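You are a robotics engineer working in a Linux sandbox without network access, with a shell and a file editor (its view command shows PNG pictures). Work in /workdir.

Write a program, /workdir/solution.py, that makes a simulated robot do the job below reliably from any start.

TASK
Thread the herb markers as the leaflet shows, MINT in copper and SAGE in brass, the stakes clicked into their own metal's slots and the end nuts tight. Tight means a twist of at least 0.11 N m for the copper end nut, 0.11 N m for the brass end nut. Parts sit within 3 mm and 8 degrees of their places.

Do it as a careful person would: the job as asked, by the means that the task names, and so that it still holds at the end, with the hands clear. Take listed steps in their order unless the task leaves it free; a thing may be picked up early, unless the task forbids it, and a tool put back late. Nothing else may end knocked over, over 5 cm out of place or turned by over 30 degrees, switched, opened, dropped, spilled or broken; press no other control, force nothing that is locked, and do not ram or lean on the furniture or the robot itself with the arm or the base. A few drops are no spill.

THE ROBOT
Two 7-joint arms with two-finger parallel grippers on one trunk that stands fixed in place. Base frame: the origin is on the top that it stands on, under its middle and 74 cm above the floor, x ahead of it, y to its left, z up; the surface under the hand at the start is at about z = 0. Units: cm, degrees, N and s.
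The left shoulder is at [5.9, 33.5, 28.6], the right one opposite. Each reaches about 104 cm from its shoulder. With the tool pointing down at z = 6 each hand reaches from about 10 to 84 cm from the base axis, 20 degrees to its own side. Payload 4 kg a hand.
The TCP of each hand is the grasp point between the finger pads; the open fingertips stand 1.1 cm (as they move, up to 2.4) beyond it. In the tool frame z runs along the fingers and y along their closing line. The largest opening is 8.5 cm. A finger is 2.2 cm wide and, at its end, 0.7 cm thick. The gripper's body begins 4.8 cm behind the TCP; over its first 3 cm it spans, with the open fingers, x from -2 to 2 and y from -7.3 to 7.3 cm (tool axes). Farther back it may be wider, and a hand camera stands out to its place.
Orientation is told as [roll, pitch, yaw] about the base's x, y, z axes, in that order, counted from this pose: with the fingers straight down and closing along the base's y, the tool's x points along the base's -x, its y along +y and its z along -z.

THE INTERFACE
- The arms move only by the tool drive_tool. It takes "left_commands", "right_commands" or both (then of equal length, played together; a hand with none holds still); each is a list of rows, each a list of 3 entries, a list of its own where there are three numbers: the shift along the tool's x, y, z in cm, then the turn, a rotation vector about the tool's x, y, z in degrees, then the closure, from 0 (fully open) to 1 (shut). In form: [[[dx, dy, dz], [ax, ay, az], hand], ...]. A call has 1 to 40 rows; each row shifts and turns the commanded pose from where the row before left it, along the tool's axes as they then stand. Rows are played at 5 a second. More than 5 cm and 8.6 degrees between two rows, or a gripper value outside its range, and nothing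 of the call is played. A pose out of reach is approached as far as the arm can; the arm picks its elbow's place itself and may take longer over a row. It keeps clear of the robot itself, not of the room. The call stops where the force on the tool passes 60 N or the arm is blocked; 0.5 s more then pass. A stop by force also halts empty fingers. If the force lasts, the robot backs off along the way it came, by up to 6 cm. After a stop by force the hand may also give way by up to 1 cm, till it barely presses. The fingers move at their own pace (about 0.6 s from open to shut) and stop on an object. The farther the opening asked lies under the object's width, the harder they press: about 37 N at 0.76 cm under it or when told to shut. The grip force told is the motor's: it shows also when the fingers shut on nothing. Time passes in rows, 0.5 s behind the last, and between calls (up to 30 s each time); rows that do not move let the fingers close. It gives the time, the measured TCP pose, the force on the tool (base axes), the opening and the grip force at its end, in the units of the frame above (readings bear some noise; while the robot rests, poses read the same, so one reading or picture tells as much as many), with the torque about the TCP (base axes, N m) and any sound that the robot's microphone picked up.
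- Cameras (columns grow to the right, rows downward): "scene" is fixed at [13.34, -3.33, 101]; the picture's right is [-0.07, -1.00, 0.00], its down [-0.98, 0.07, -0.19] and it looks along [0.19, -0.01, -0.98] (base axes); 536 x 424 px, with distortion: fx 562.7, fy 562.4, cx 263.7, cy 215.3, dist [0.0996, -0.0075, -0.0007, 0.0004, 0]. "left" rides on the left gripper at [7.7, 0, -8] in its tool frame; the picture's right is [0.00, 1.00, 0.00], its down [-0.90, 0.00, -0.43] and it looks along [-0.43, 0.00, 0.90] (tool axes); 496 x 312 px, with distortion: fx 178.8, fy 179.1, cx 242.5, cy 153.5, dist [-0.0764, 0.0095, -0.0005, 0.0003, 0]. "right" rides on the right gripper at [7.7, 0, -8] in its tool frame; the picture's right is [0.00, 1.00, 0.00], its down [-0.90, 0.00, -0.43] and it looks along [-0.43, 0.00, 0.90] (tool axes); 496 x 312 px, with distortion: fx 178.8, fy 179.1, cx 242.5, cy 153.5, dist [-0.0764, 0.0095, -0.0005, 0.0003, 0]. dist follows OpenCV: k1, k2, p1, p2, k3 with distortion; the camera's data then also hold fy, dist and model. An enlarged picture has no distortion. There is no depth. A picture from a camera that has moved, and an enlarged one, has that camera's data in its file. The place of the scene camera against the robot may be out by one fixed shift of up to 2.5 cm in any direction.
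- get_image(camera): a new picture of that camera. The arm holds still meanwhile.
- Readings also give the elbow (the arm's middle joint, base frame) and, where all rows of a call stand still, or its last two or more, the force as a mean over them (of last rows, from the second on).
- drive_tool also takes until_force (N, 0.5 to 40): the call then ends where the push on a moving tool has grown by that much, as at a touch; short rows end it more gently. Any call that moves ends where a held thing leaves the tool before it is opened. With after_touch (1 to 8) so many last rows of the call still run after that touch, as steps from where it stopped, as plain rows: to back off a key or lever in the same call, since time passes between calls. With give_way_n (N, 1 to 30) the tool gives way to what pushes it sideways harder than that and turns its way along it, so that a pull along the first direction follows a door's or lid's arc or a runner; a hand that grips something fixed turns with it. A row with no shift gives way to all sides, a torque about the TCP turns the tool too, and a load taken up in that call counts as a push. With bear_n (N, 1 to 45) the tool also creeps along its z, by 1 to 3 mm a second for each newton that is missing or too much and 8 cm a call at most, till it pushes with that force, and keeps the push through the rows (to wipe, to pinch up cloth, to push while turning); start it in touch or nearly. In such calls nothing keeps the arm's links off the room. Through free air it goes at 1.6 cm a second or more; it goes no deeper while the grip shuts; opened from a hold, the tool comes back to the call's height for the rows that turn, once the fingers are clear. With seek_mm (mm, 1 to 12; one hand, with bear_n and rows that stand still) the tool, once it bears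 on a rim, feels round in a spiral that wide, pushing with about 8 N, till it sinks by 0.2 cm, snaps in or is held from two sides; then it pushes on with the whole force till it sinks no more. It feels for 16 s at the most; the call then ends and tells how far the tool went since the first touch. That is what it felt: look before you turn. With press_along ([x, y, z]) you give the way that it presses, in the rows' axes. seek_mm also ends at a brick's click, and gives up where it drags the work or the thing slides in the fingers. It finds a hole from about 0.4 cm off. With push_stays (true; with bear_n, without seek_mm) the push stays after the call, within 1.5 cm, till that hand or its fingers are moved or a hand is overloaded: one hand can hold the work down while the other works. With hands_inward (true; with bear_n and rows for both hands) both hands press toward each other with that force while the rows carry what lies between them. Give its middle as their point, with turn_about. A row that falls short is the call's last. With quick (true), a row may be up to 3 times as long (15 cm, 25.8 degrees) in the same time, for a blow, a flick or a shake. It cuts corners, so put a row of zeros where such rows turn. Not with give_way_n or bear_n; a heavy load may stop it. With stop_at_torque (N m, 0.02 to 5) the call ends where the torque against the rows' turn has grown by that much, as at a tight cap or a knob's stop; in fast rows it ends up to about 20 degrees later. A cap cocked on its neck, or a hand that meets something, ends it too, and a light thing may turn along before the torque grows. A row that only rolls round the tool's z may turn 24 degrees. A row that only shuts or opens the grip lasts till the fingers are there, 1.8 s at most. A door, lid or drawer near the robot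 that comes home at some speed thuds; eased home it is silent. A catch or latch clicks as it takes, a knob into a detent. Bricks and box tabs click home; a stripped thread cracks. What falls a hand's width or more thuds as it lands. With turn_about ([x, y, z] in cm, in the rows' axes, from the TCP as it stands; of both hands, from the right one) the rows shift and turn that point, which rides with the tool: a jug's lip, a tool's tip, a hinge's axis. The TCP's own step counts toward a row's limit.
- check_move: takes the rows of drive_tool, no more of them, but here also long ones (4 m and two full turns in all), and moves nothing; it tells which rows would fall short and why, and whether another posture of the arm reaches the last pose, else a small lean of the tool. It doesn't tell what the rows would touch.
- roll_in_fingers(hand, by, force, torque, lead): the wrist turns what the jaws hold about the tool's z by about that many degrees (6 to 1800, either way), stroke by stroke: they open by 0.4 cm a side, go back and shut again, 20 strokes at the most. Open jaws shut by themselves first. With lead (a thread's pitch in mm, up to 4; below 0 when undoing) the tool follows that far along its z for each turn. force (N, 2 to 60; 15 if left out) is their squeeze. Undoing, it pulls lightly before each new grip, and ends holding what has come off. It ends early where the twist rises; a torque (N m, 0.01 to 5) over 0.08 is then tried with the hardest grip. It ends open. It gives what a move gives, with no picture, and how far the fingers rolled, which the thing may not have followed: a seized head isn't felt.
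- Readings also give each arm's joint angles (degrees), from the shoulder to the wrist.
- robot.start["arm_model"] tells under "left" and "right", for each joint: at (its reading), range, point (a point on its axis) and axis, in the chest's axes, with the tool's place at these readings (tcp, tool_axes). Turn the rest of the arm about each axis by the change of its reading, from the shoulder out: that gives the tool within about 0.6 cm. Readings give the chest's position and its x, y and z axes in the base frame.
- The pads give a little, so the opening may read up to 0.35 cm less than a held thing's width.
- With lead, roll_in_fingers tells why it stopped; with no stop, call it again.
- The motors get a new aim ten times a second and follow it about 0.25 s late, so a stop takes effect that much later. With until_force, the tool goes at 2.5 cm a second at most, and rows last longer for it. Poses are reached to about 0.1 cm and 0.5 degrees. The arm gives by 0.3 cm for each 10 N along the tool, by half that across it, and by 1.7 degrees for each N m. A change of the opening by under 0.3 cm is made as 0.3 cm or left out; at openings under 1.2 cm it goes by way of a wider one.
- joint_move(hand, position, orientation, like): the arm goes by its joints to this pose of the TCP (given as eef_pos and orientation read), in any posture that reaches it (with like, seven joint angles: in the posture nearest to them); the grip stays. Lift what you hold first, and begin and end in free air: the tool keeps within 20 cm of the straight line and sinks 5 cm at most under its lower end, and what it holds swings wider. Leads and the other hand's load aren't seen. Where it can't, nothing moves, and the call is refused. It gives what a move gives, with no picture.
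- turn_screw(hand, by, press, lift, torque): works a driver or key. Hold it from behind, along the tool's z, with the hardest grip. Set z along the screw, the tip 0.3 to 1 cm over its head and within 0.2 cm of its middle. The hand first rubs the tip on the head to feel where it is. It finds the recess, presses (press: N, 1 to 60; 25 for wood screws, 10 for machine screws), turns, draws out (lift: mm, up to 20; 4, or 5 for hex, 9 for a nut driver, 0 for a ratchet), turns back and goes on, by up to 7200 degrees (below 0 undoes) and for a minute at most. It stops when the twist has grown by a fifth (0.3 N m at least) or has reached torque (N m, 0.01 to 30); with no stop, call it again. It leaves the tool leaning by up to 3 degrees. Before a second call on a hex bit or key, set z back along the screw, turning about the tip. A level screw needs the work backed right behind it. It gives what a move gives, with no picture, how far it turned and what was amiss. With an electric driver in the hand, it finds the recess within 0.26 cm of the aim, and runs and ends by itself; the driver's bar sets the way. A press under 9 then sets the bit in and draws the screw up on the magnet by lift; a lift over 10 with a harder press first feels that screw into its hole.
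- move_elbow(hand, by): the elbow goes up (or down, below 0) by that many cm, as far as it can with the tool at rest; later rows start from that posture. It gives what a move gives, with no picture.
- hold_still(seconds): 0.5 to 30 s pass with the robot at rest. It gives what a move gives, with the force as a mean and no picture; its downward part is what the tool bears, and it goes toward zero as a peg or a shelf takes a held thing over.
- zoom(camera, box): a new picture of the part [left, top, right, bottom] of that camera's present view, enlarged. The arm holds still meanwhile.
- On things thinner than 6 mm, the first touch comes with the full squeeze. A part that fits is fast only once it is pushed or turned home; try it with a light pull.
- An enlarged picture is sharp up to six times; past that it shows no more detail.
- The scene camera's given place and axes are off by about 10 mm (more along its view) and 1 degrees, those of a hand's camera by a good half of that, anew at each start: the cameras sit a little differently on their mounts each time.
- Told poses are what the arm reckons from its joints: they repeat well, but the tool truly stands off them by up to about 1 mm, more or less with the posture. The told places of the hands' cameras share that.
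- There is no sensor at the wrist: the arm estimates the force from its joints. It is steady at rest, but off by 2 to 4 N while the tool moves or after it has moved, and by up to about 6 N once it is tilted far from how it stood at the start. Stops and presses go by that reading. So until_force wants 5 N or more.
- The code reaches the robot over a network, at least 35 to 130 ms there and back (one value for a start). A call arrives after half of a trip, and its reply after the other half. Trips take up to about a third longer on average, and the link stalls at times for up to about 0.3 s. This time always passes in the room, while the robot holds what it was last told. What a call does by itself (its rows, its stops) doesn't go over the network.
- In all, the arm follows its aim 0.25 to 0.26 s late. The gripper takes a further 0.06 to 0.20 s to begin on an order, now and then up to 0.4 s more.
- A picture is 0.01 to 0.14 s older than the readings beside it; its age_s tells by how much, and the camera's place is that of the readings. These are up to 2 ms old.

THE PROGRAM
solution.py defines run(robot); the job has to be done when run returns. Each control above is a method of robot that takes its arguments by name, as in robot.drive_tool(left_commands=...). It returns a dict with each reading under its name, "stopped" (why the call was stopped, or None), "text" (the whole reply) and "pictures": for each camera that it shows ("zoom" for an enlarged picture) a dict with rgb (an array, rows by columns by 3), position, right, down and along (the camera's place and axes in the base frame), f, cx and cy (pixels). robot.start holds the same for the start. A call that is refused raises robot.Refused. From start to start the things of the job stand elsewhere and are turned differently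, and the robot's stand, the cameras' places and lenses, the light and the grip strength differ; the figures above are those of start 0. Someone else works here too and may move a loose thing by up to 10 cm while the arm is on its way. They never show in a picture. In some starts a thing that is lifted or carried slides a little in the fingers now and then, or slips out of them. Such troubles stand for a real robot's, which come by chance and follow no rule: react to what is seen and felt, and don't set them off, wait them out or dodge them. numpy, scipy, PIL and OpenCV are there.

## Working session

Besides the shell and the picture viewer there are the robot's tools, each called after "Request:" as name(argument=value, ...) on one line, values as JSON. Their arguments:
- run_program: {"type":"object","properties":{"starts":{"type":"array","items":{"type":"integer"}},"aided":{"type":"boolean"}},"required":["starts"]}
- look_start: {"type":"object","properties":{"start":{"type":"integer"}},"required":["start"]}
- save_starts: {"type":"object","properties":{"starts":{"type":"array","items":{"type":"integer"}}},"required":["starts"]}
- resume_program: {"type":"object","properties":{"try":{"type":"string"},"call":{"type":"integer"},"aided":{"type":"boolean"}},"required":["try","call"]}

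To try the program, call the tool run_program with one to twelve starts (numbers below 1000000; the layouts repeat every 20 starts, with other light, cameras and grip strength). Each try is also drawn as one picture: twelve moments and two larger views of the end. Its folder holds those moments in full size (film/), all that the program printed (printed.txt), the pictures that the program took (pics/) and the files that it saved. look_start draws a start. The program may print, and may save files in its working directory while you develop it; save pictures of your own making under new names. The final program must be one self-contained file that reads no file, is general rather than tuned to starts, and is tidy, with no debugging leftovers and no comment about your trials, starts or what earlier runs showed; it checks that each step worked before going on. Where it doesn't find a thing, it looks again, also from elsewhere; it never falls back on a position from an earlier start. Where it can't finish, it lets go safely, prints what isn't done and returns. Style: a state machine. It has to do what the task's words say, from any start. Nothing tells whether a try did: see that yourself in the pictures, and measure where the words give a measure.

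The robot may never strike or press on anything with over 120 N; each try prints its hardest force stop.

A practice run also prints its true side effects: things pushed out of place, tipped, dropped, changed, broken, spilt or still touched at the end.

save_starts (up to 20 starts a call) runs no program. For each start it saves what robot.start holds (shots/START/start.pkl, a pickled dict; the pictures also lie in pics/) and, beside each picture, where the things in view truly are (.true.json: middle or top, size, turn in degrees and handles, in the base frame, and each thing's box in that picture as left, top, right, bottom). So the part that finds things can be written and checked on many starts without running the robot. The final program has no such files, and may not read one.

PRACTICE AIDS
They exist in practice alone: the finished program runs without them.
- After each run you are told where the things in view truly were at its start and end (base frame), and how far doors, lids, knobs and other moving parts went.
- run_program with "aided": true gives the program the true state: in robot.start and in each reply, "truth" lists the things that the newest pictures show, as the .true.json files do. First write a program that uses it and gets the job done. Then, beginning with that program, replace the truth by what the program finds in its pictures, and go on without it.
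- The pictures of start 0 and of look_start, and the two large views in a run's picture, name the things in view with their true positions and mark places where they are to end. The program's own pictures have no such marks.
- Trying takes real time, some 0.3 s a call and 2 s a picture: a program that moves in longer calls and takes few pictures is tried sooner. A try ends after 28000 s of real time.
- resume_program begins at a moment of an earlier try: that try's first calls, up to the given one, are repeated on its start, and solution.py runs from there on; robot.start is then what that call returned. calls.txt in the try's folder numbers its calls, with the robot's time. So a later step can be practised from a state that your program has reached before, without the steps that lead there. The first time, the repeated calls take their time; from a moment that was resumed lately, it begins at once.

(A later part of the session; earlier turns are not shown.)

```bash
cd /workdir && grep -n "foot" dev/x_log.py | head; grep -h "foot" runs/029_start10[0-2]/trace.txt | head -12; python3 - <<'E'
import glob,re,numpy as np
for p in sorted(glob.glob('/workdir/runs/029_start*')):
    st=None; c={}
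    for l in open(p+'/trace.txt'):
        m=re.match(r'== (\w+)',l)
        if m: st=m[1]; c[st]=c.get(st,0)+1
        if 'seek' in l and l.startswith('  #'): c[st+'_seek']=c.get(st+'_seek',0)+1
        elif 'bear' in l and l.startswith('  #'): c[st+'_bear']=c.get(st+'_bear',0)+1
    print(p[-8:],{k:v for k,v in c.items() if k.split('_')[0] in('INSERT','PRESS','THREAD','SQUARE','RETAKE','TIGHTEN')})
E
```

```text
90:for n_ in('offered_stake','hanging_stake'): spy(n_,lambda r,F,v,*a:f'share {D.share:.2f} '+('None' if r is None else f'change {delta(F,r)} foot moved {carry(r,-BLADE*Z)-carry(F,-BLADE*Z)}'+drawn(STAKE,r)))
98:def foot(j,tag):
101:        say('    foot',tag,carry(F,(-k.half*np.sign(F[2,2]) if k else -BLADE)*Z),'off aim',(j.rig.tool(j.hand)-j.rig.aims[j.hand])[:3,3],round(turn_between(j.rig.tool(j.hand),j.rig.aims[j.hand]),2))
102:def go(self,*a,**k): _go(self,*a,**k); foot(D.job,'go')
103:def feel(self,*a,**k): r=_feel(self,*a,**k); foot(self,'feel'); return r
    offered_stake: share 0.54 change [ 0.01 -0.03  0.04 -0.04 -0.06  3.83] foot moved [-0.04  0.04  0.01]
    hanging_stake: share 0.77 change [-0.02 -0.02 -0.06 -0.09  0.2   0.53] foot moved [ 0.04  0.01 -0.07]
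    hanging_stake: share 0.80 change [ 0.03 -0.    0.05  0.08 -0.3  -0.09] foot moved [-0.06 -0.01  0.05]
    foot go [0.01 0.01 1.13] off aim [ 0.02 -0.   -0.07] 0.17
    hanging_stake: share 0.78 change [-0.01  0.   -0.01  0.15  0.06 -0.28] foot moved [ 0.01 -0.02 -0.01]
    foot go [-0.06 -0.03  0.67] off aim [ 0.04  0.   -0.01] 0.1
    foot feel [-0.03  0.   -1.2 ] off aim [ 0.01 -0.01 -0.08] 0.06
    offered_stake: share 0.61 change [ 0.01 -0.12  0.11  0.39  0.34 -0.52] foot moved [-0.03  0.13  0.05]
    hanging_stake: share 0.80 change [ 0.03 -0.03  0.04 -0.21 -0.32  1.36] foot moved [-0.09  0.03 -0.  ]
    hanging_stake: share 0.80 change [-0.    0.    0.01  0.18 -0.   -0.62] foot moved [-0.   -0.02  0.01]
    foot go [-0.   -0.02  1.23] off aim [-0.04 -0.01  0.03] 0.26
    hanging_stake: share 0.81 change [ 0.01 -0.    0.03 -0.06 -0.14  0.02] foot moved [-0.03  0.01  0.03]
start100 {'INSERT': 2, 'PRESS': 2, 'INSERT_bear': 1, 'INSERT_seek': 1, 'THREAD': 17, 'THREAD_bear': 3, 'SQUARE': 1, 'THREAD_seek': 1, 'TIGHTEN': 2}
start101 {'INSERT': 2, 'PRESS': 2, 'INSERT_bear': 1, 'INSERT_seek': 1, 'THREAD': 13, 'THREAD_bear': 2, 'THREAD_seek': 2}
start102 {'INSERT': 2, 'PRESS': 2, 'THREAD': 13, 'TIGHTEN': 2}
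start103 {'INSERT': 2, 'PRESS': 2, 'THREAD': 10}
start104 {'INSERT': 2, 'PRESS': 2, 'THREAD': 15, 'TIGHTEN': 2}
start105 {'INSERT': 2, 'PRESS': 2, 'THREAD': 12, 'THREAD_bear': 1, 'THREAD_seek': 1, 'SQUARE': 1}
start106 {'INSERT': 2, 'PRESS': 2, 'INSERT_bear': 1, 'INSERT_seek': 1, 'THREAD': 15, 'THREAD_bear': 1, 'THREAD_seek': 1, 'TIGHTEN': 1}
start107 {'INSERT': 2, 'PRESS': 2, 'THREAD': 18, 'TIGHTEN': 2}
start109 {'INSERT': 2, 'PRESS': 2, 'THREAD': 2}
```

```bash
cd /workdir && sed -n 94,104p dev/x_log.py; python3 - <<'E'
import glob,re,numpy as np
np.set_printoptions(precision=2,suppress=True)
for p in sorted(glob.glob('/workdir/runs/029_start*')):
    L=open(p+'/trace.txt').read().split('\n== ')
    for blk in L:
        if blk.startswith(('INSERT','THREAD')) and 'bear' in blk:
            print(p[-8:],blk.split('\n')[0])
            for l in blk.split('\n'):
                if 'foot go' in l or 'foot feel' in l or 'SETBACK' in l: print('   ',l[:150])
                elif 'bear' in l: print('   ',l[:30],l[l.index('->'):][:28],l[l.index('F['):][:200])
E
```

```text
spy('track_jig',lambda r,b,v:f'moved {r} share {D.share:.2f} {tf(b.jig)}'+drawn(JIG,b.jig),Bench)
spy('take_in',lambda r,b,v,m,h:f'stakes { {k:f[:3,3] for k,f in b.stakes.items()} } spots '+' '.join(f"({s.place[0]:.0f},{s.place[1]:.0f} {(s.kind or min(KINDS,key=lambda k:k.unlike(s.tint))).name[:2]}{'!' if s.kind else ''})" for s in b.spots),Bench)
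spy('find_fixtures',lambda r,b,*a:f'jig {tf(b.jig)} boards {[tf(f) for f in b.boards.values()]} leaflet {b.leaflet[0].frame[:3,3]}',Bench)
_go=Rig.go; _feel=Job.feel_to
def foot(j,tag):
    if D.state in('insert','thread') and j.hold:
        F=inverse(j.bench.seat(j.step.metal))@j.held_pose(); k=j.step.kind
        say('    foot',tag,carry(F,(-k.half*np.sign(F[2,2]) if k else -BLADE)*Z),'off aim',(j.rig.tool(j.hand)-j.rig.aims[j.hand])[:3,3],round(turn_between(j.rig.tool(j.hand),j.rig.aims[j.hand]),2))
def go(self,*a,**k): _go(self,*a,**k); foot(D.job,'go')
def feel(self,*a,**k): r=_feel(self,*a,**k); foot(self,'feel'); return r
Rig.go=go; Job.feel_to=feel
start100 INSERT after #103 t=303 : brass stake in its slot
        foot go [-0.   -0.02  1.23] off aim [-0.04 -0.01  0.03] 0.26
        foot go [0.01 0.08 0.54] off aim [-0.03 -0.05 -0.03] 0.2
        foot feel [0.04 0.1  0.18] off aim [0. 0. 0.] 0.0
      #113 t=316 drive_tool left { -> [43.32 -6.19 19.9 ] z[ 0. F[-1.   2.8  7.6] 
      #114 t=331 drive_tool left { -> [43.17 -6.09 13.58] z[ 0. F[-0.2  0.6  7.9] the left tool went since the first touch: [-0.15, 0.08, -6.32] | heard: snap
start100 THREAD after #134 t=356 : glass bead on the copper stake
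        foot go [ 0.   -0.03 11.61] off aim [-0.01  0.03  0.01] 0.28
        foot go [ 0.04  0.04 10.86] off aim [-0.03 -0.01 -0.02] 0.15
        foot feel [-0.01  0.   10.31] off aim [0. 0. 0.] 0.0
      #142 t=366 drive_tool right  -> [34.28 -6.31 17.07] z[-0. F[-3.1 -0.2 -0.5] 
        foot feel [0.07 0.04 3.19] off aim [-0.02 -0.01 -0.05] 0.0
start100 THREAD after #189 t=458 : E bead on the brass stake
        foot go [ 0.05  0.02 11.63] off aim [-0.06 -0.01  0.03] 0.22
        foot go [-0.06 -0.03 10.93] off aim [ 0.02 -0.    0.05] 0.11
        foot feel [-0.   -0.04 10.16] off aim [0. 0. 0.] 0.0
      #197 t=468 drive_tool left { -> [43.34 -6.86 18.86] z[-0. F[-2.4  3.1  2.5] 
        foot feel [ 0.02 -0.05  2.71] off aim [ 0.01  0.01 -0.14] 0.0
start100 THREAD after #375 t=754 : A bead on the brass stake
        foot go [ 0.   -0.08 11.63] off aim [-0.01  0.07  0.03] 0.13
        foot go [ 0.04  0.07 10.79] off aim [-0.05 -0.01 -0.08] 0.34
        foot feel [ 0.02  0.07 10.32] off aim [0. 0. 0.] 0.0
      #383 t=765 drive_tool left { -> [43.37 -7.05 20.83] z[ 0. F[-0.9  1.7  8. ] 
      #384 t=772 drive_tool left { -> [43.25 -6.73 16.54] z[ 0. F[1.6 2.4 2. ] the left tool went since the first touch: [-0.1, 0.32, -4.3] | stopped in row 10 (left hand): it sank and bears again, or is held from two sides; the commanded pose is now the measured 
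        foot feel [ 0.06 -0.04  6.04] off aim [ 0.01  0.   -0.06] 0.0
start101 INSERT after #104 t=315 : brass stake in its slot
        foot go [ 0.01 -0.11  1.19] off aim [-0.1   0.03 -0.01] 0.24
        foot go [0.02 0.07 0.64] off aim [-0.02  0.03  0.03] 0.37
        foot feel [ 0.07  0.09 -0.  ] off aim [0. 0. 0.] 0.0
      #114 t=327 drive_tool left { -> [28.27 -1.97 19.8 ] z[ 0. F[0.4 1.  8.6] 
      #115 t=344 drive_tool left { -> [28.19 -1.8  13.52] z[ 0. F[1.5 1.5 0.5] the left tool went since the first touch: [-0.1, 0.16, -6.29] | heard: snap | stopped in row 10 (left hand): it sank and bears again, or is held from two sides; the commanded pose is no
start101 THREAD after #153 t=400 : glass bead on the copper stake
        foot go [ 0.06 -0.03 11.51] off aim [-0.05 -0.05 -0.09] 0.28
        foot go [-0.05  0.03 11.02] off aim [-0.01 -0.01  0.03] 0.14
        foot feel [-0.12  0.07 10.37] off aim [0. 0. 0.] 0.0
      #161 t=410 drive_tool right  -> [ 27.23 -10.57  20.48] z[ F[-2.8 -0.3  7.4] 
      #162 t=419 drive_tool right  -> [ 27.   -10.64  12.9 ] z[ F[-0.5 -1.1  0.8] the right tool went since the first touch: [-0.23, -0.07, -7.56] | stopped in row 10 (right hand): it sank and bears again, or is held from two sides; the commanded pose is now the m
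        foot feel [-0.09 -0.1   3.24] off aim [0.01 0.   0.  ] 0.1
start101 THREAD after #719 t=1442 : M bead on the copper stake
        foot go [-0.01 -0.02 11.58] off aim [-0.01  0.02 -0.02] 0.23
        foot go [-0.01  0.03 10.9 ] off aim [-0.    0.01 -0.03] 0.32
        foot feel [ 0.03  0.08 10.38] off aim [0. 0. 0.] 0.0
      #727 t=1452 drive_tool right -> [ 27.14 -10.72  20.89] z[ F[ 0.4 -2.4  8.2] 
      #728 t=1457 drive_tool right -> [ 26.97 -10.7   18.29] z[ F[ 1.1 -2.4  3.1] the right tool went since the first touch: [-0.18, 0.01, -2.58] | stopped in row 10 (right hand): it sank and bears again, or is held from two sides; the commanded pose is now the me
        foot feel [-0.01 -0.15  7.88] off aim [-0.02 -0.02 -0.02] 0.1
start105 THREAD after #211 t=473 : glass bead on the brass stake
        foot go [ 0.07  0.04 11.5 ] off aim [-0.07  0.03 -0.1 ] 0.2
        foot go [-0.12  0.01 11.  ] off aim [-0.02 -0.06 -0.  ] 0.24
        foot feel [-0.11 -0.09 10.38] off aim [0. 0. 0.] 0.0
      #219 t=484 drive_tool right  -> [28.45 -5.04 20.64] z[-0. F[ 0.4 -0.1  7.9] 
      #220 t=492 drive_tool right  -> [28.25 -5.1  12.84] z[-0. F[-0.5 -1.7  7.6] the right tool went since the first touch: [-0.22, -0.06, -7.81]
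        foot feel [-0.02  0.06  2.64] off aim [-0.02 -0.01 -0.39] 0.2
start106 INSERT after #106 t=300 : brass stake in its slot
        foot go [-0.04 -0.01  1.17] off aim [-0.01 -0.02 -0.03] 0.12
        foot go [-0.02  0.05  0.61] off aim [-0.03 -0.03 -0.02] 0.18
        foot feel [-0.05  0.08 -0.11] off aim [0. 0. 0.] 0.0
      #116 t=313 drive_tool left { -> [ 34.5  -11.93  19.78] z[ F[-2.2 -0.4  8. ] 
      #117 t=320 drive_tool left { -> [ 34.53 -11.98  13.82] z[ F[-0.2  0.1  1.3] the left tool went since the first touch: [0.05, -0.03, -5.97] | stopped in row 10 (left hand): it sank and bears again, or is held from two sides; the commanded pose is now the meas
start106 THREAD after #334 t=681 : T bead on the copper stake
        foot go [ 0.03  0.04 11.52] off aim [-0.03  0.02 -0.08] 0.23
        foot go [-0.02 -0.05 10.94] off aim [ 0.01  0.01 -0.04] 0.15
        foot feel [-0.04 -0.11 10.41] off aim [0. 0. 0.] 0.0
      #342 t=690 drive_tool right  -> [35.96 -2.84 20.92] z[ 0. F[-0.4 -2.4  8. ] 
      #343 t=699 drive_tool right  -> [35.68 -2.84 12.99] z[ 0. F[ 1.4 -1.   1.4] the right tool went since the first touch: [-0.27, 0.01, -7.92] | stopped in row 10 (right hand): it sank and bears again, or is held from two sides; the commanded pose is now the me
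        foot feel [0.04 0.02 2.81] off aim [ 0.01  0.   -0.03] 0.0
```

```bash
cd /workdir && cat dev/a_geom.py dev/b_arm.py dev/d_view.py dev/h_calib.py; awk '{ if (length($0)>120) n++; if (length($0)>m) m=length($0)} END {print n, m}' solution.py; python3 t30.py
```

```text
"""Threads the herb markers: MINT on the copper stake, SAGE on the brass one.

Lengths are in cm, angles in degrees and forces in N. Poses are 4 x 4 matrices.
"""
import collections
import copy
import enum
import itertools

import cv2
import numpy as np
from numpy.linalg import inv as inverse
from scipy import ndimage, optimize
from scipy.sparse.csgraph import dijkstra
from scipy.spatial.transform import Rotation

X, Y, Z = np.eye(3)
HANDS = ("left", "right")
OTHER = {"left": "right", "right": "left"}


# ---------------------------------------------------------------- geometry

def unit(v):
    v = np.asarray(v, float)
    return v / np.maximum(np.linalg.norm(v, axis=-1, keepdims=True), 1e-12)


def turn(axis, degrees):
    """The rotation matrix (or matrices) for a turn about an axis."""
    return Rotation.from_rotvec(np.multiply.outer(np.radians(degrees), unit(axis))).as_matrix()


def pose(rotation=np.eye(3), place=(0.0, 0.0, 0.0)):
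    out = np.eye(4)
    out[:3, :3], out[:3, 3] = rotation, place
    return out


def carry(frame, points):
    return np.asarray(points, float) @ frame[:3, :3].T + frame[:3, 3]


def shifted(frame, by):
    return pose(frame[:3, :3], frame[:3, 3] + by)


def nudge(step):
    """The pose for a small step: a shift, then a rotation vector in radians."""
    return pose(Rotation.from_rotvec(step[3:]).as_matrix(), step[:3])


def angle_between(a, b):
    return float(np.degrees(np.arccos(np.clip(unit(a) @ unit(b), -1, 1))))


def turn_between(a, b):
    return float(np.degrees(Rotation.from_matrix(a[:3, :3].T @ b[:3, :3]).magnitude()))


def heading(v):
    return float(np.degrees(np.arctan2(v[1], v[0])))


def wrap(degrees, period=360.0):
    return (degrees + period / 2) % period - period / 2


def swing(a, b):
    """The shortest rotation that takes direction a to direction b."""
    axis = np.cross(a, b)
    if np.linalg.norm(axis) < 1e-9:
        axis = np.cross(a, X if abs(unit(a)[0]) < 0.9 else Y)
    return turn(axis, angle_between(a, b))


def grid(*axes):
    return np.stack(np.meshgrid(*axes, indexing="ij"), -1).reshape(-1, len(axes))


DOWN = np.diag([-1.0, 1.0, -1.0])


def downward(yaw, lean=0.0):
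    """A tool orientation with the fingers down; a lean above 0 raises the camera's side."""
    return turn(Z, yaw) @ DOWN @ turn(Y, lean)


# ---------------------------------------------------------------- the arms' kinematics

class Arm:
    """An arm as a chain of turns about z, y, z, y, z, y, z from its stretched-up posture."""

    def __init__(self, model, chest):
        points, axes = carry(chest, model["point"]), unit(model["axis"]) @ chest[:3, :3].T
        points = np.vstack([points, carry(chest, model["tcp"])])
        for i, reading in enumerate(model["at"]):
            undo = turn(axes[i], -reading)
            points[i + 1:] = (points[i + 1:] - points[i]) @ undo.T + points[i]
            axes[i + 1:] = axes[i + 1:] @ undo.T
        self.signs = np.sign(axes.sum(axis=1))
        self.limits = np.array(model["range"], float)
        self.shoulder = np.array([points[0, 0], points[0, 1], points[1, 2]])
        self.links = np.diff(points[[1, 3, 5, 7], 2])
        self.offsets = np.diff(points[[0, 2, 4], 1])
        self.side = np.sign(self.shoulder[1])

    def forward(self, joints):
        """Elbows, wrists and tool poses for rows of joint angles."""
        a = np.atleast_2d(joints) * self.signs
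        base = turn(Z, a[:, 0])
        upper = base @ turn(Y, a[:, 1]) @ turn(Z, a[:, 2])
        lower = upper @ turn(Y, a[:, 3])
        hand = lower @ turn(Z, a[:, 4]) @ turn(Y, a[:, 5]) @ turn(Z, a[:, 6] + 180)
        elbows = self.shoulder + self.offsets[0] * base[:, :, 1] + self.links[0] * upper[:, :, 2]
        wrists = elbows + self.offsets[1] * upper[:, :, 1] + self.links[1] * lower[:, :, 2]
        tools = np.tile(np.eye(4), (len(a), 1, 1))
        tools[:, :3, :3], tools[:, :3, 3] = hand, wrists + self.links[2] * hand[:, :, 2]
        return elbows, wrists, tools

    def postures(self, tool, swivels):
        """Joint angles for a tool pose, one row for each outward swivel of the elbow."""
        first, second, last = self.links
        swivels = -self.side * np.radians(swivels)[:, None]
        wrist = reach = np.tile(tool[:3, 3] - last * tool[:3, 2] - self.shoulder, (len(swivels), 1))
        for _ in range(2):
            far, line = np.linalg.norm(reach, axis=1, keepdims=True), unit(reach)
            along = np.clip((far ** 2 + first ** 2 - second ** 2) / (2 * far * first), -1, 1)
            up = unit(Z - line * line[:, 2:])
            out = np.cos(swivels) * up + np.sin(swivels) * np.cross(line, up)
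            upper_z, hinge = along * line + np.sqrt(1 - along ** 2) * out, np.cross(out, line)
            reach = wrist - self.offsets[0] * unit(np.cross(Z, upper_z)) - self.offsets[1] * hinge
        bend = np.degrees(np.arccos(np.clip((far ** 2 - first ** 2 - second ** 2) / (2 * first * second), -1, 1)))
        upper = np.stack([np.cross(hinge, upper_z), hinge, upper_z], axis=-1)
        hand = (upper @ turn(Y, bend[:, 0])).transpose(0, 2, 1) @ tool[:3, :3] @ turn(Z, 180)
        return np.hstack([self.zyz(upper), bend, self.zyz(hand)]) * self.signs

    @staticmethod
    def zyz(m):
        return np.degrees(np.stack([np.arctan2(m[:, 1, 2], m[:, 0, 2]), np.arccos(np.clip(m[:, 2, 2], -1, 1)),
                                    np.arctan2(m[:, 2, 1], -m[:, 2, 0])], axis=-1))

    def slack(self, joints):
        """How many degrees each joint has to spare."""
        return np.minimum(joints - self.limits[:, 0], self.limits[:, 1] - joints)

    def wrist_room(self, joints):
        """How many degrees the wrist can still roll about the tool's z."""
        return self.limits[6, 1] - joints[6] * self.signs[6]


# ---------------------------------------------------------------- pictures

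def camera_pose(picture):
    return pose(np.column_stack([picture[k] for k in ("right", "down", "along")]), picture["position"])


class Eye:
    """A camera's mount: the place in the tool frame that the robot tells, and how far it truly sits off that."""

    def __init__(self, mount=np.eye(4)):
        self.mount, self.error = mount, np.eye(4)


class View:
    """A picture with its camera, the pose of the tool that bears it, and the blocks that hide things in it."""

    def __init__(self, picture, eye, tool, screens=()):
        self.rgb = np.asarray(picture["rgb"], np.float32)
        self.smooth = cv2.GaussianBlur(self.rgb, (0, 0), 0.8)
        self.size = np.array(self.rgb.shape[1::-1])
        self.focal = np.array([picture["f"], picture.get("fy", picture["f"])], float)
        self.centre = np.array([picture["cx"], picture["cy"]], float)
        self.lens = np.array(picture.get("dist", np.zeros(5)), float)
        self.eye, self.tool, self.told, self.screens = eye, tool, tool @ eye.mount, list(screens)

    @property
    def frame(self):
        return self.told @ self.eye.error

    @property
    def place(self):
        return self.frame[:3, 3]

    def pixels(self, local):
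        """Where points given in the camera's own axes fall in the picture."""
        flat = local[..., :2] / np.maximum(local[..., 2:], 1e-3)
        if self.lens.any():
            k1, k2, p1, p2, k3 = self.lens
            x, y = flat[..., 0], flat[..., 1]
            r2 = x * x + y * y
            flat = flat * (1 + r2 * (k1 + r2 * (k2 + r2 * k3)))[..., None] + np.stack(
                [2 * p1 * x * y + p2 * (r2 + 2 * x * x), p1 * (r2 + 2 * y * y) + 2 * p2 * x * y], axis=-1)
        return flat * self.focal + self.centre

    def project(self, points):
        return self.pixels(carry(inverse(self.frame), points))

    def scale(self, point):
        """Pixels to a cm at a point."""
        return self.focal[0] / max(carry(inverse(self.frame), point)[2], 1.0)

    def frames(self, points):
        at = self.project(points)
        return ((at >= 1) & (at <= self.size - 2)).all(axis=-1)

    def shows(self, points):
        shown = self.frames(points)
        for screen in self.screens:
            shown &= ~screen.hides(self.place, points)
        return shown

    def colours(self, points, image=None):
        return sample(self.smooth if image is None else image, self.project(points))


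def sample(image, at):
    """The image's values at an array of pixel places."""
    rows = np.clip(at, -1e4, 1e4).astype(np.float32).reshape(-1, at.shape[-2], 2)
    values = cv2.remap(image, rows, None, cv2.INTER_LINEAR, borderMode=cv2.BORDER_REPLICATE)
    return values.reshape(at.shape[:-1] + image.shape[2:])


def from_above(view, low, high, height, cm_per_pixel):
    """The same picture as the camera would have taken it looking straight down on a patch of a level plane."""
    xs, ys = np.arange(high[0], low[0], -cm_per_pixel), np.arange(high[1], low[1], -cm_per_pixel)
    plane = grid(xs, ys, [height]).reshape(len(xs), len(ys), 3)
    blur = 0.45 * cm_per_pixel * view.scale(plane.mean(axis=(0, 1)))
    source = cv2.GaussianBlur(view.rgb, (0, 0), blur) if blur > 0.5 else view.rgb
    x, y, z = view.place
    picture = {"rgb": view.colours(plane, source), "f": (z - height) / cm_per_pixel,
               "cx": (high[1] - y) / cm_per_pixel, "cy": (high[0] - x) / cm_per_pixel}
    out = View(picture, Eye(), pose(np.column_stack([-Y, -X, -Z]), view.place))
    out.plane, out.seen = plane, view.shows(plane)
    return out


def shrunk(view, point, half, cm_per_pixel):
    """A small square picture round a point, taken as if the camera faced it."""
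    count = int(half / cm_per_pixel)
    far = np.linalg.norm(point - view.place)
    axes = swing(view.frame[:3, 2], point - view.place) @ view.frame[:3, :3]
    steps = np.arange(-count, count + 1) * cm_per_pixel
    plane = (point + grid(steps, steps) @ axes[:, 1::-1].T).reshape(len(steps), len(steps), 3)
    blur = 0.45 * cm_per_pixel * view.scale(point)
    source = cv2.GaussianBlur(view.rgb, (0, 0), blur) if blur > 0.5 else view.rgb
    picture = {"rgb": view.colours(plane, source), "f": far / cm_per_pixel, "cx": count, "cy": count}
    out = View(picture, Eye(), pose(axes, view.place), view.screens)
    out.seen = view.frames(plane)
    return out


# ---------------------------------------------------------------- calibrating a camera on the jig

JIG_CORNERS = grid((-8, 8), (-3.2, 3.2), [0.0])
JIG_MATCH = 0.6


def settle_eye(views, jig):
    """Finds where a hand's camera truly sits from views of the jig; gives the jig's pose, or None if they disagree."""
    seen = []
    for view in views:
        yaws = heading(jig[:3, 0]) + np.arange(-3, 3.1, 1.5)
        seeds = [search_plane(JIG, [view], jig[:2, 3] - 11, jig[:2, 3] + 11, height, turn(Z, yaws), 0.12)[0]
                 for height in JIG_TOP + np.linspace(-1.4, 1.4, 5)]
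        frame, share = best_fit(JIG, seeds, [view], (1, 1, 1, 2, 2, 3), (0.3, 0.2, 0.1, 0.05))
        if share > 0.72:
            seen.append((view.told, inverse(view.frame) @ frame))

    def moved(state):
        return jig @ pose(turn(Z, state[8]), (*state[6:8], 0))

    def misses(state):
        offs = np.array([inverse(moved(state)) @ told @ nudge(state[:6]) @ local for told, local in seen])
        turns = Rotation.from_matrix(offs[:, :3, :3]).as_rotvec(degrees=True) - (*state[9:], 0)
        return np.concatenate([offs[:, :3, 3].ravel() / 0.06, turns.ravel() / 0.3, state[9:] / 0.3])

    if len(seen) < 4:
        return None
    found = optimize.least_squares(misses, np.zeros(11), loss="soft_l1", f_scale=2.0)
    if np.sqrt(np.mean(found.fun ** 2)) > 1.6:
        return None
    views[0].eye.error = nudge(found.x[:6])
    return moved(found.x)


def yellowness(colours):
    """Where a metal's colours lie between red (0) and yellow (1)."""
    red, green, blue = colours[colours.max(axis=1) <= max(250, np.percentile(colours.max(axis=1), 20))].T
    return float(np.median((green - blue) / np.maximum(red - blue, 5)))


def copper_first(jig, views):
    """The jig's frame with x toward the copper plate."""
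    plate = grid(SLOT_OFFSET + np.linspace(-1.6, 1.6, 6), (-1.3, -1.1, 1.1, 1.3), [0.0])
    return min((jig, jig @ pose(turn(Z, 180))),
               key=lambda frame: yellowness(np.vstack([view.colours(carry(frame, plate)) for view in views])))
37 136
unused globals ['Step', '_', 'pattern', 'run']
```

```bash
cd /workdir && awk 'length($0)>120 {print FILENAME":"FNR": "$0}' dev/[a-w]_*.py
```

```text
dev/e_fit.py:173:             return np.concatenate([(v.project(carry(at, f[0])) * f[1]).sum(axis=1) - f[2] for v, f in zip(views, found)])
dev/f_rig.py:160:         """Whether the arm can turn its joints evenly from one posture to another; near a tight end it needs less room."""
dev/f_rig.py:173:         strewn = seeds + np.random.default_rng(0).normal(size=(12, *seeds.shape)) * np.linspace(6, 30, 12)[:, None, None]
dev/f_rig.py:207:         self.call("joint_move", hand=hand, position=goal[:3, 3].tolist(), orientation=angles.tolist(), like=posture.tolist())
dev/f_rig.py:251:         """Of options given as a cost, tool poses and notes, the cheapest within reach: its poses, a posture, its notes."""
dev/f_rig.py:297:                                           for screen in self.screens + self.robot_blocks(hand)], axis=0) for tool in tools])
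dev/i_survey.py:35:     whiteness = [np.dstack([np.log(v.smooth.min(axis=2) + 8), 1.5 * np.log((v.smooth[..., 2] + 8) / (v.smooth[..., 0] + 8))])
dev/i_survey.py:72:         return np.maximum((self.SLOPE * outside + points[..., 2] - 1.5) / np.hypot(self.SLOPE, 1), points[..., 2] - self.TOP)
dev/j_parts.py:41:     cv2.polylines(canvas, [np.int32(np.round(100 + np.array(line) * (100, -100))) for line in STROKES[mark]], False, 255, 19)
dev/j_parts.py:42:     ink = sample(cv2.GaussianBlur(np.float32(canvas), (0, 0), 100 * blur), 100 + 100 * grid(FACE_STEPS, FACE_STEPS)[:, ::-1])
dev/j_parts.py:84:         misses = face_misses(moved(np.vstack([np.zeros(len(moves)), np.eye(len(moves)), -np.eye(len(moves))])), faces, letter)
dev/j_parts.py:102:     """The kind, pose and match of the cube that fits best in marks and colour, starting from poses of its bare outline."""
dev/j_parts.py:111:                         for handicap, kind, frame, _ in found[:keep]), key=lambda row: row[0] - row[3] - 0.01 * row[2][2, 2])
dev/j_parts.py:128:     """A sort of small part. Its frame lies in its middle, with z up its hole. Glass takes on colour from what is under it."""
dev/j_parts.py:132:         self.half, self.radius, self.hold = {CUBE: (0.9, 0.9, 0.2), GLASS: (0.6, 0.92, 0.3), NUT: (0.9, 0.84, 0.6)}[shape]
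dev/j_parts.py:186:         starts = seeds(PLAIN_CUBE, LEVEL_CUBES, 0.85, True, 3) if level else seeds(PLAIN_CUBE, TIPPED_CUBES, 1.2, False, 6)
dev/j_parts.py:196:             frame, match = best_fit(shape, starts, views, (0.3, 0.3, 0.15, lean, lean, 8), (0.1, 0.07, 0.05, 0.04), np.eye(3))
dev/j_parts.py:213:     found = search_steps(kind.shape, [frame], view, grid(shifts, shifts, [0], [0], [0], turns), pose(place=frame[:3, 3]))
dev/j_parts.py:221:     steady, steady_share = fit(kind.shape, frame, [view], (0.2, 0.04, 0.01, 0.01, 0.01, 0.01), (0.15, 0.1, 0.06, 0.04, 0.03), axes)
dev/j_parts.py:303:     """The pose of a stake that is held by its rod, or None. It may have slid along the rod and swung between the pads."""
dev/j_parts.py:313:     """The pose of a part on its rod, or of a stake (no kind) in its slot, if the view shows it at or just above a pose."""
dev/k_bench.py:52:                   "jig": jig, "leaflet": self.leaflet, "cloths": self.cloths, **{spot: [spot.block()] for spot in self.spots}}
dev/k_bench.py:55:                              Block.between((0, 0, 0), (0, 0, ROD_TIP), frame, 0.45), Block(frame @ pose(place=Z * 0.6), (0, 0, 0), 1.2)]
dev/k_bench.py:103:             jig, share = find_level(JIG, [view], self.jig[:2, 3] - 22, self.jig[:2, 3] + 22, JIG_TOP, np.arange(0, 180, 3))
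dev/k_bench.py:182:             self.spots = [other for other in self.spots if other is spot or np.linalg.norm(other.place - spot.place) > 2.0]
dev/k_bench.py:200:         from_arms = np.min([np.linalg.norm((places - arm.shoulder)[:, :2], axis=1) for arm in self.rig.arms.values()], axis=0)
dev/k_bench.py:201:         costs = np.linalg.norm((places - near)[:, :2], axis=1) / 25 + np.maximum(5 - room, 0) / 2 + np.maximum(9 - from_jig, 0) / 3
dev/l_plan.py:22:     """How far a held part is tilted, as a share of what threading allows; infinite if it is held too low or crookedly."""
dev/l_plan.py:104:             offsets = grid((0, 0.4, -0.4, 0.7, -0.7), kind.hold + np.array([0, 0.3, 0.6, -0.35] if kind.letter else [0, 0.3, -0.2]))
dev/l_plan.py:108:                 place_balls(tools @ pose(place=-back * Z), padded_hand(width + spare)) for back in (1.2, 3, APPROACH)], axis=1)
dev/l_plan.py:116:                     best = Grasp(cost, tools[k], tools[k] @ pose(place=-APPROACH * Z), posture, width + spare, width, helds[k])
dev/l_plan.py:136:     pairs = [(cost + far, k, place) for far, place in bench.free_places(rig.tool(hand)[:3, 3]) for k, cost in enumerate(costs)]
dev/l_plan.py:142:         tools = [pose(rotation, place - (rotation @ held[:3, 3]) * (1, 1, 0) + heights[k] * Z) for rotation in rotations]
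dev/l_plan.py:160:     """The poses, in a held stake's frame, from which the other hand can take its rod end on, closing across the blade."""
dev/l_plan.py:169:     """Ways to grasp a lying stake, as a cost, a width and a tool pose: from both sides, or by the collar's flat faces."""
dev/m_job.py:280:         bench.note_stake(metal, locate_stake(metal, guess, self.look_in_stereo(carry(guess, STAKE_ENDS), 2.0, crosswise)))
dev/m_job.py:568:         if self.checks == 1 and rig.line_room(hand, here, aside) > 1.5 and rig.posture(hand, [here, aside])[0] is not None:
```

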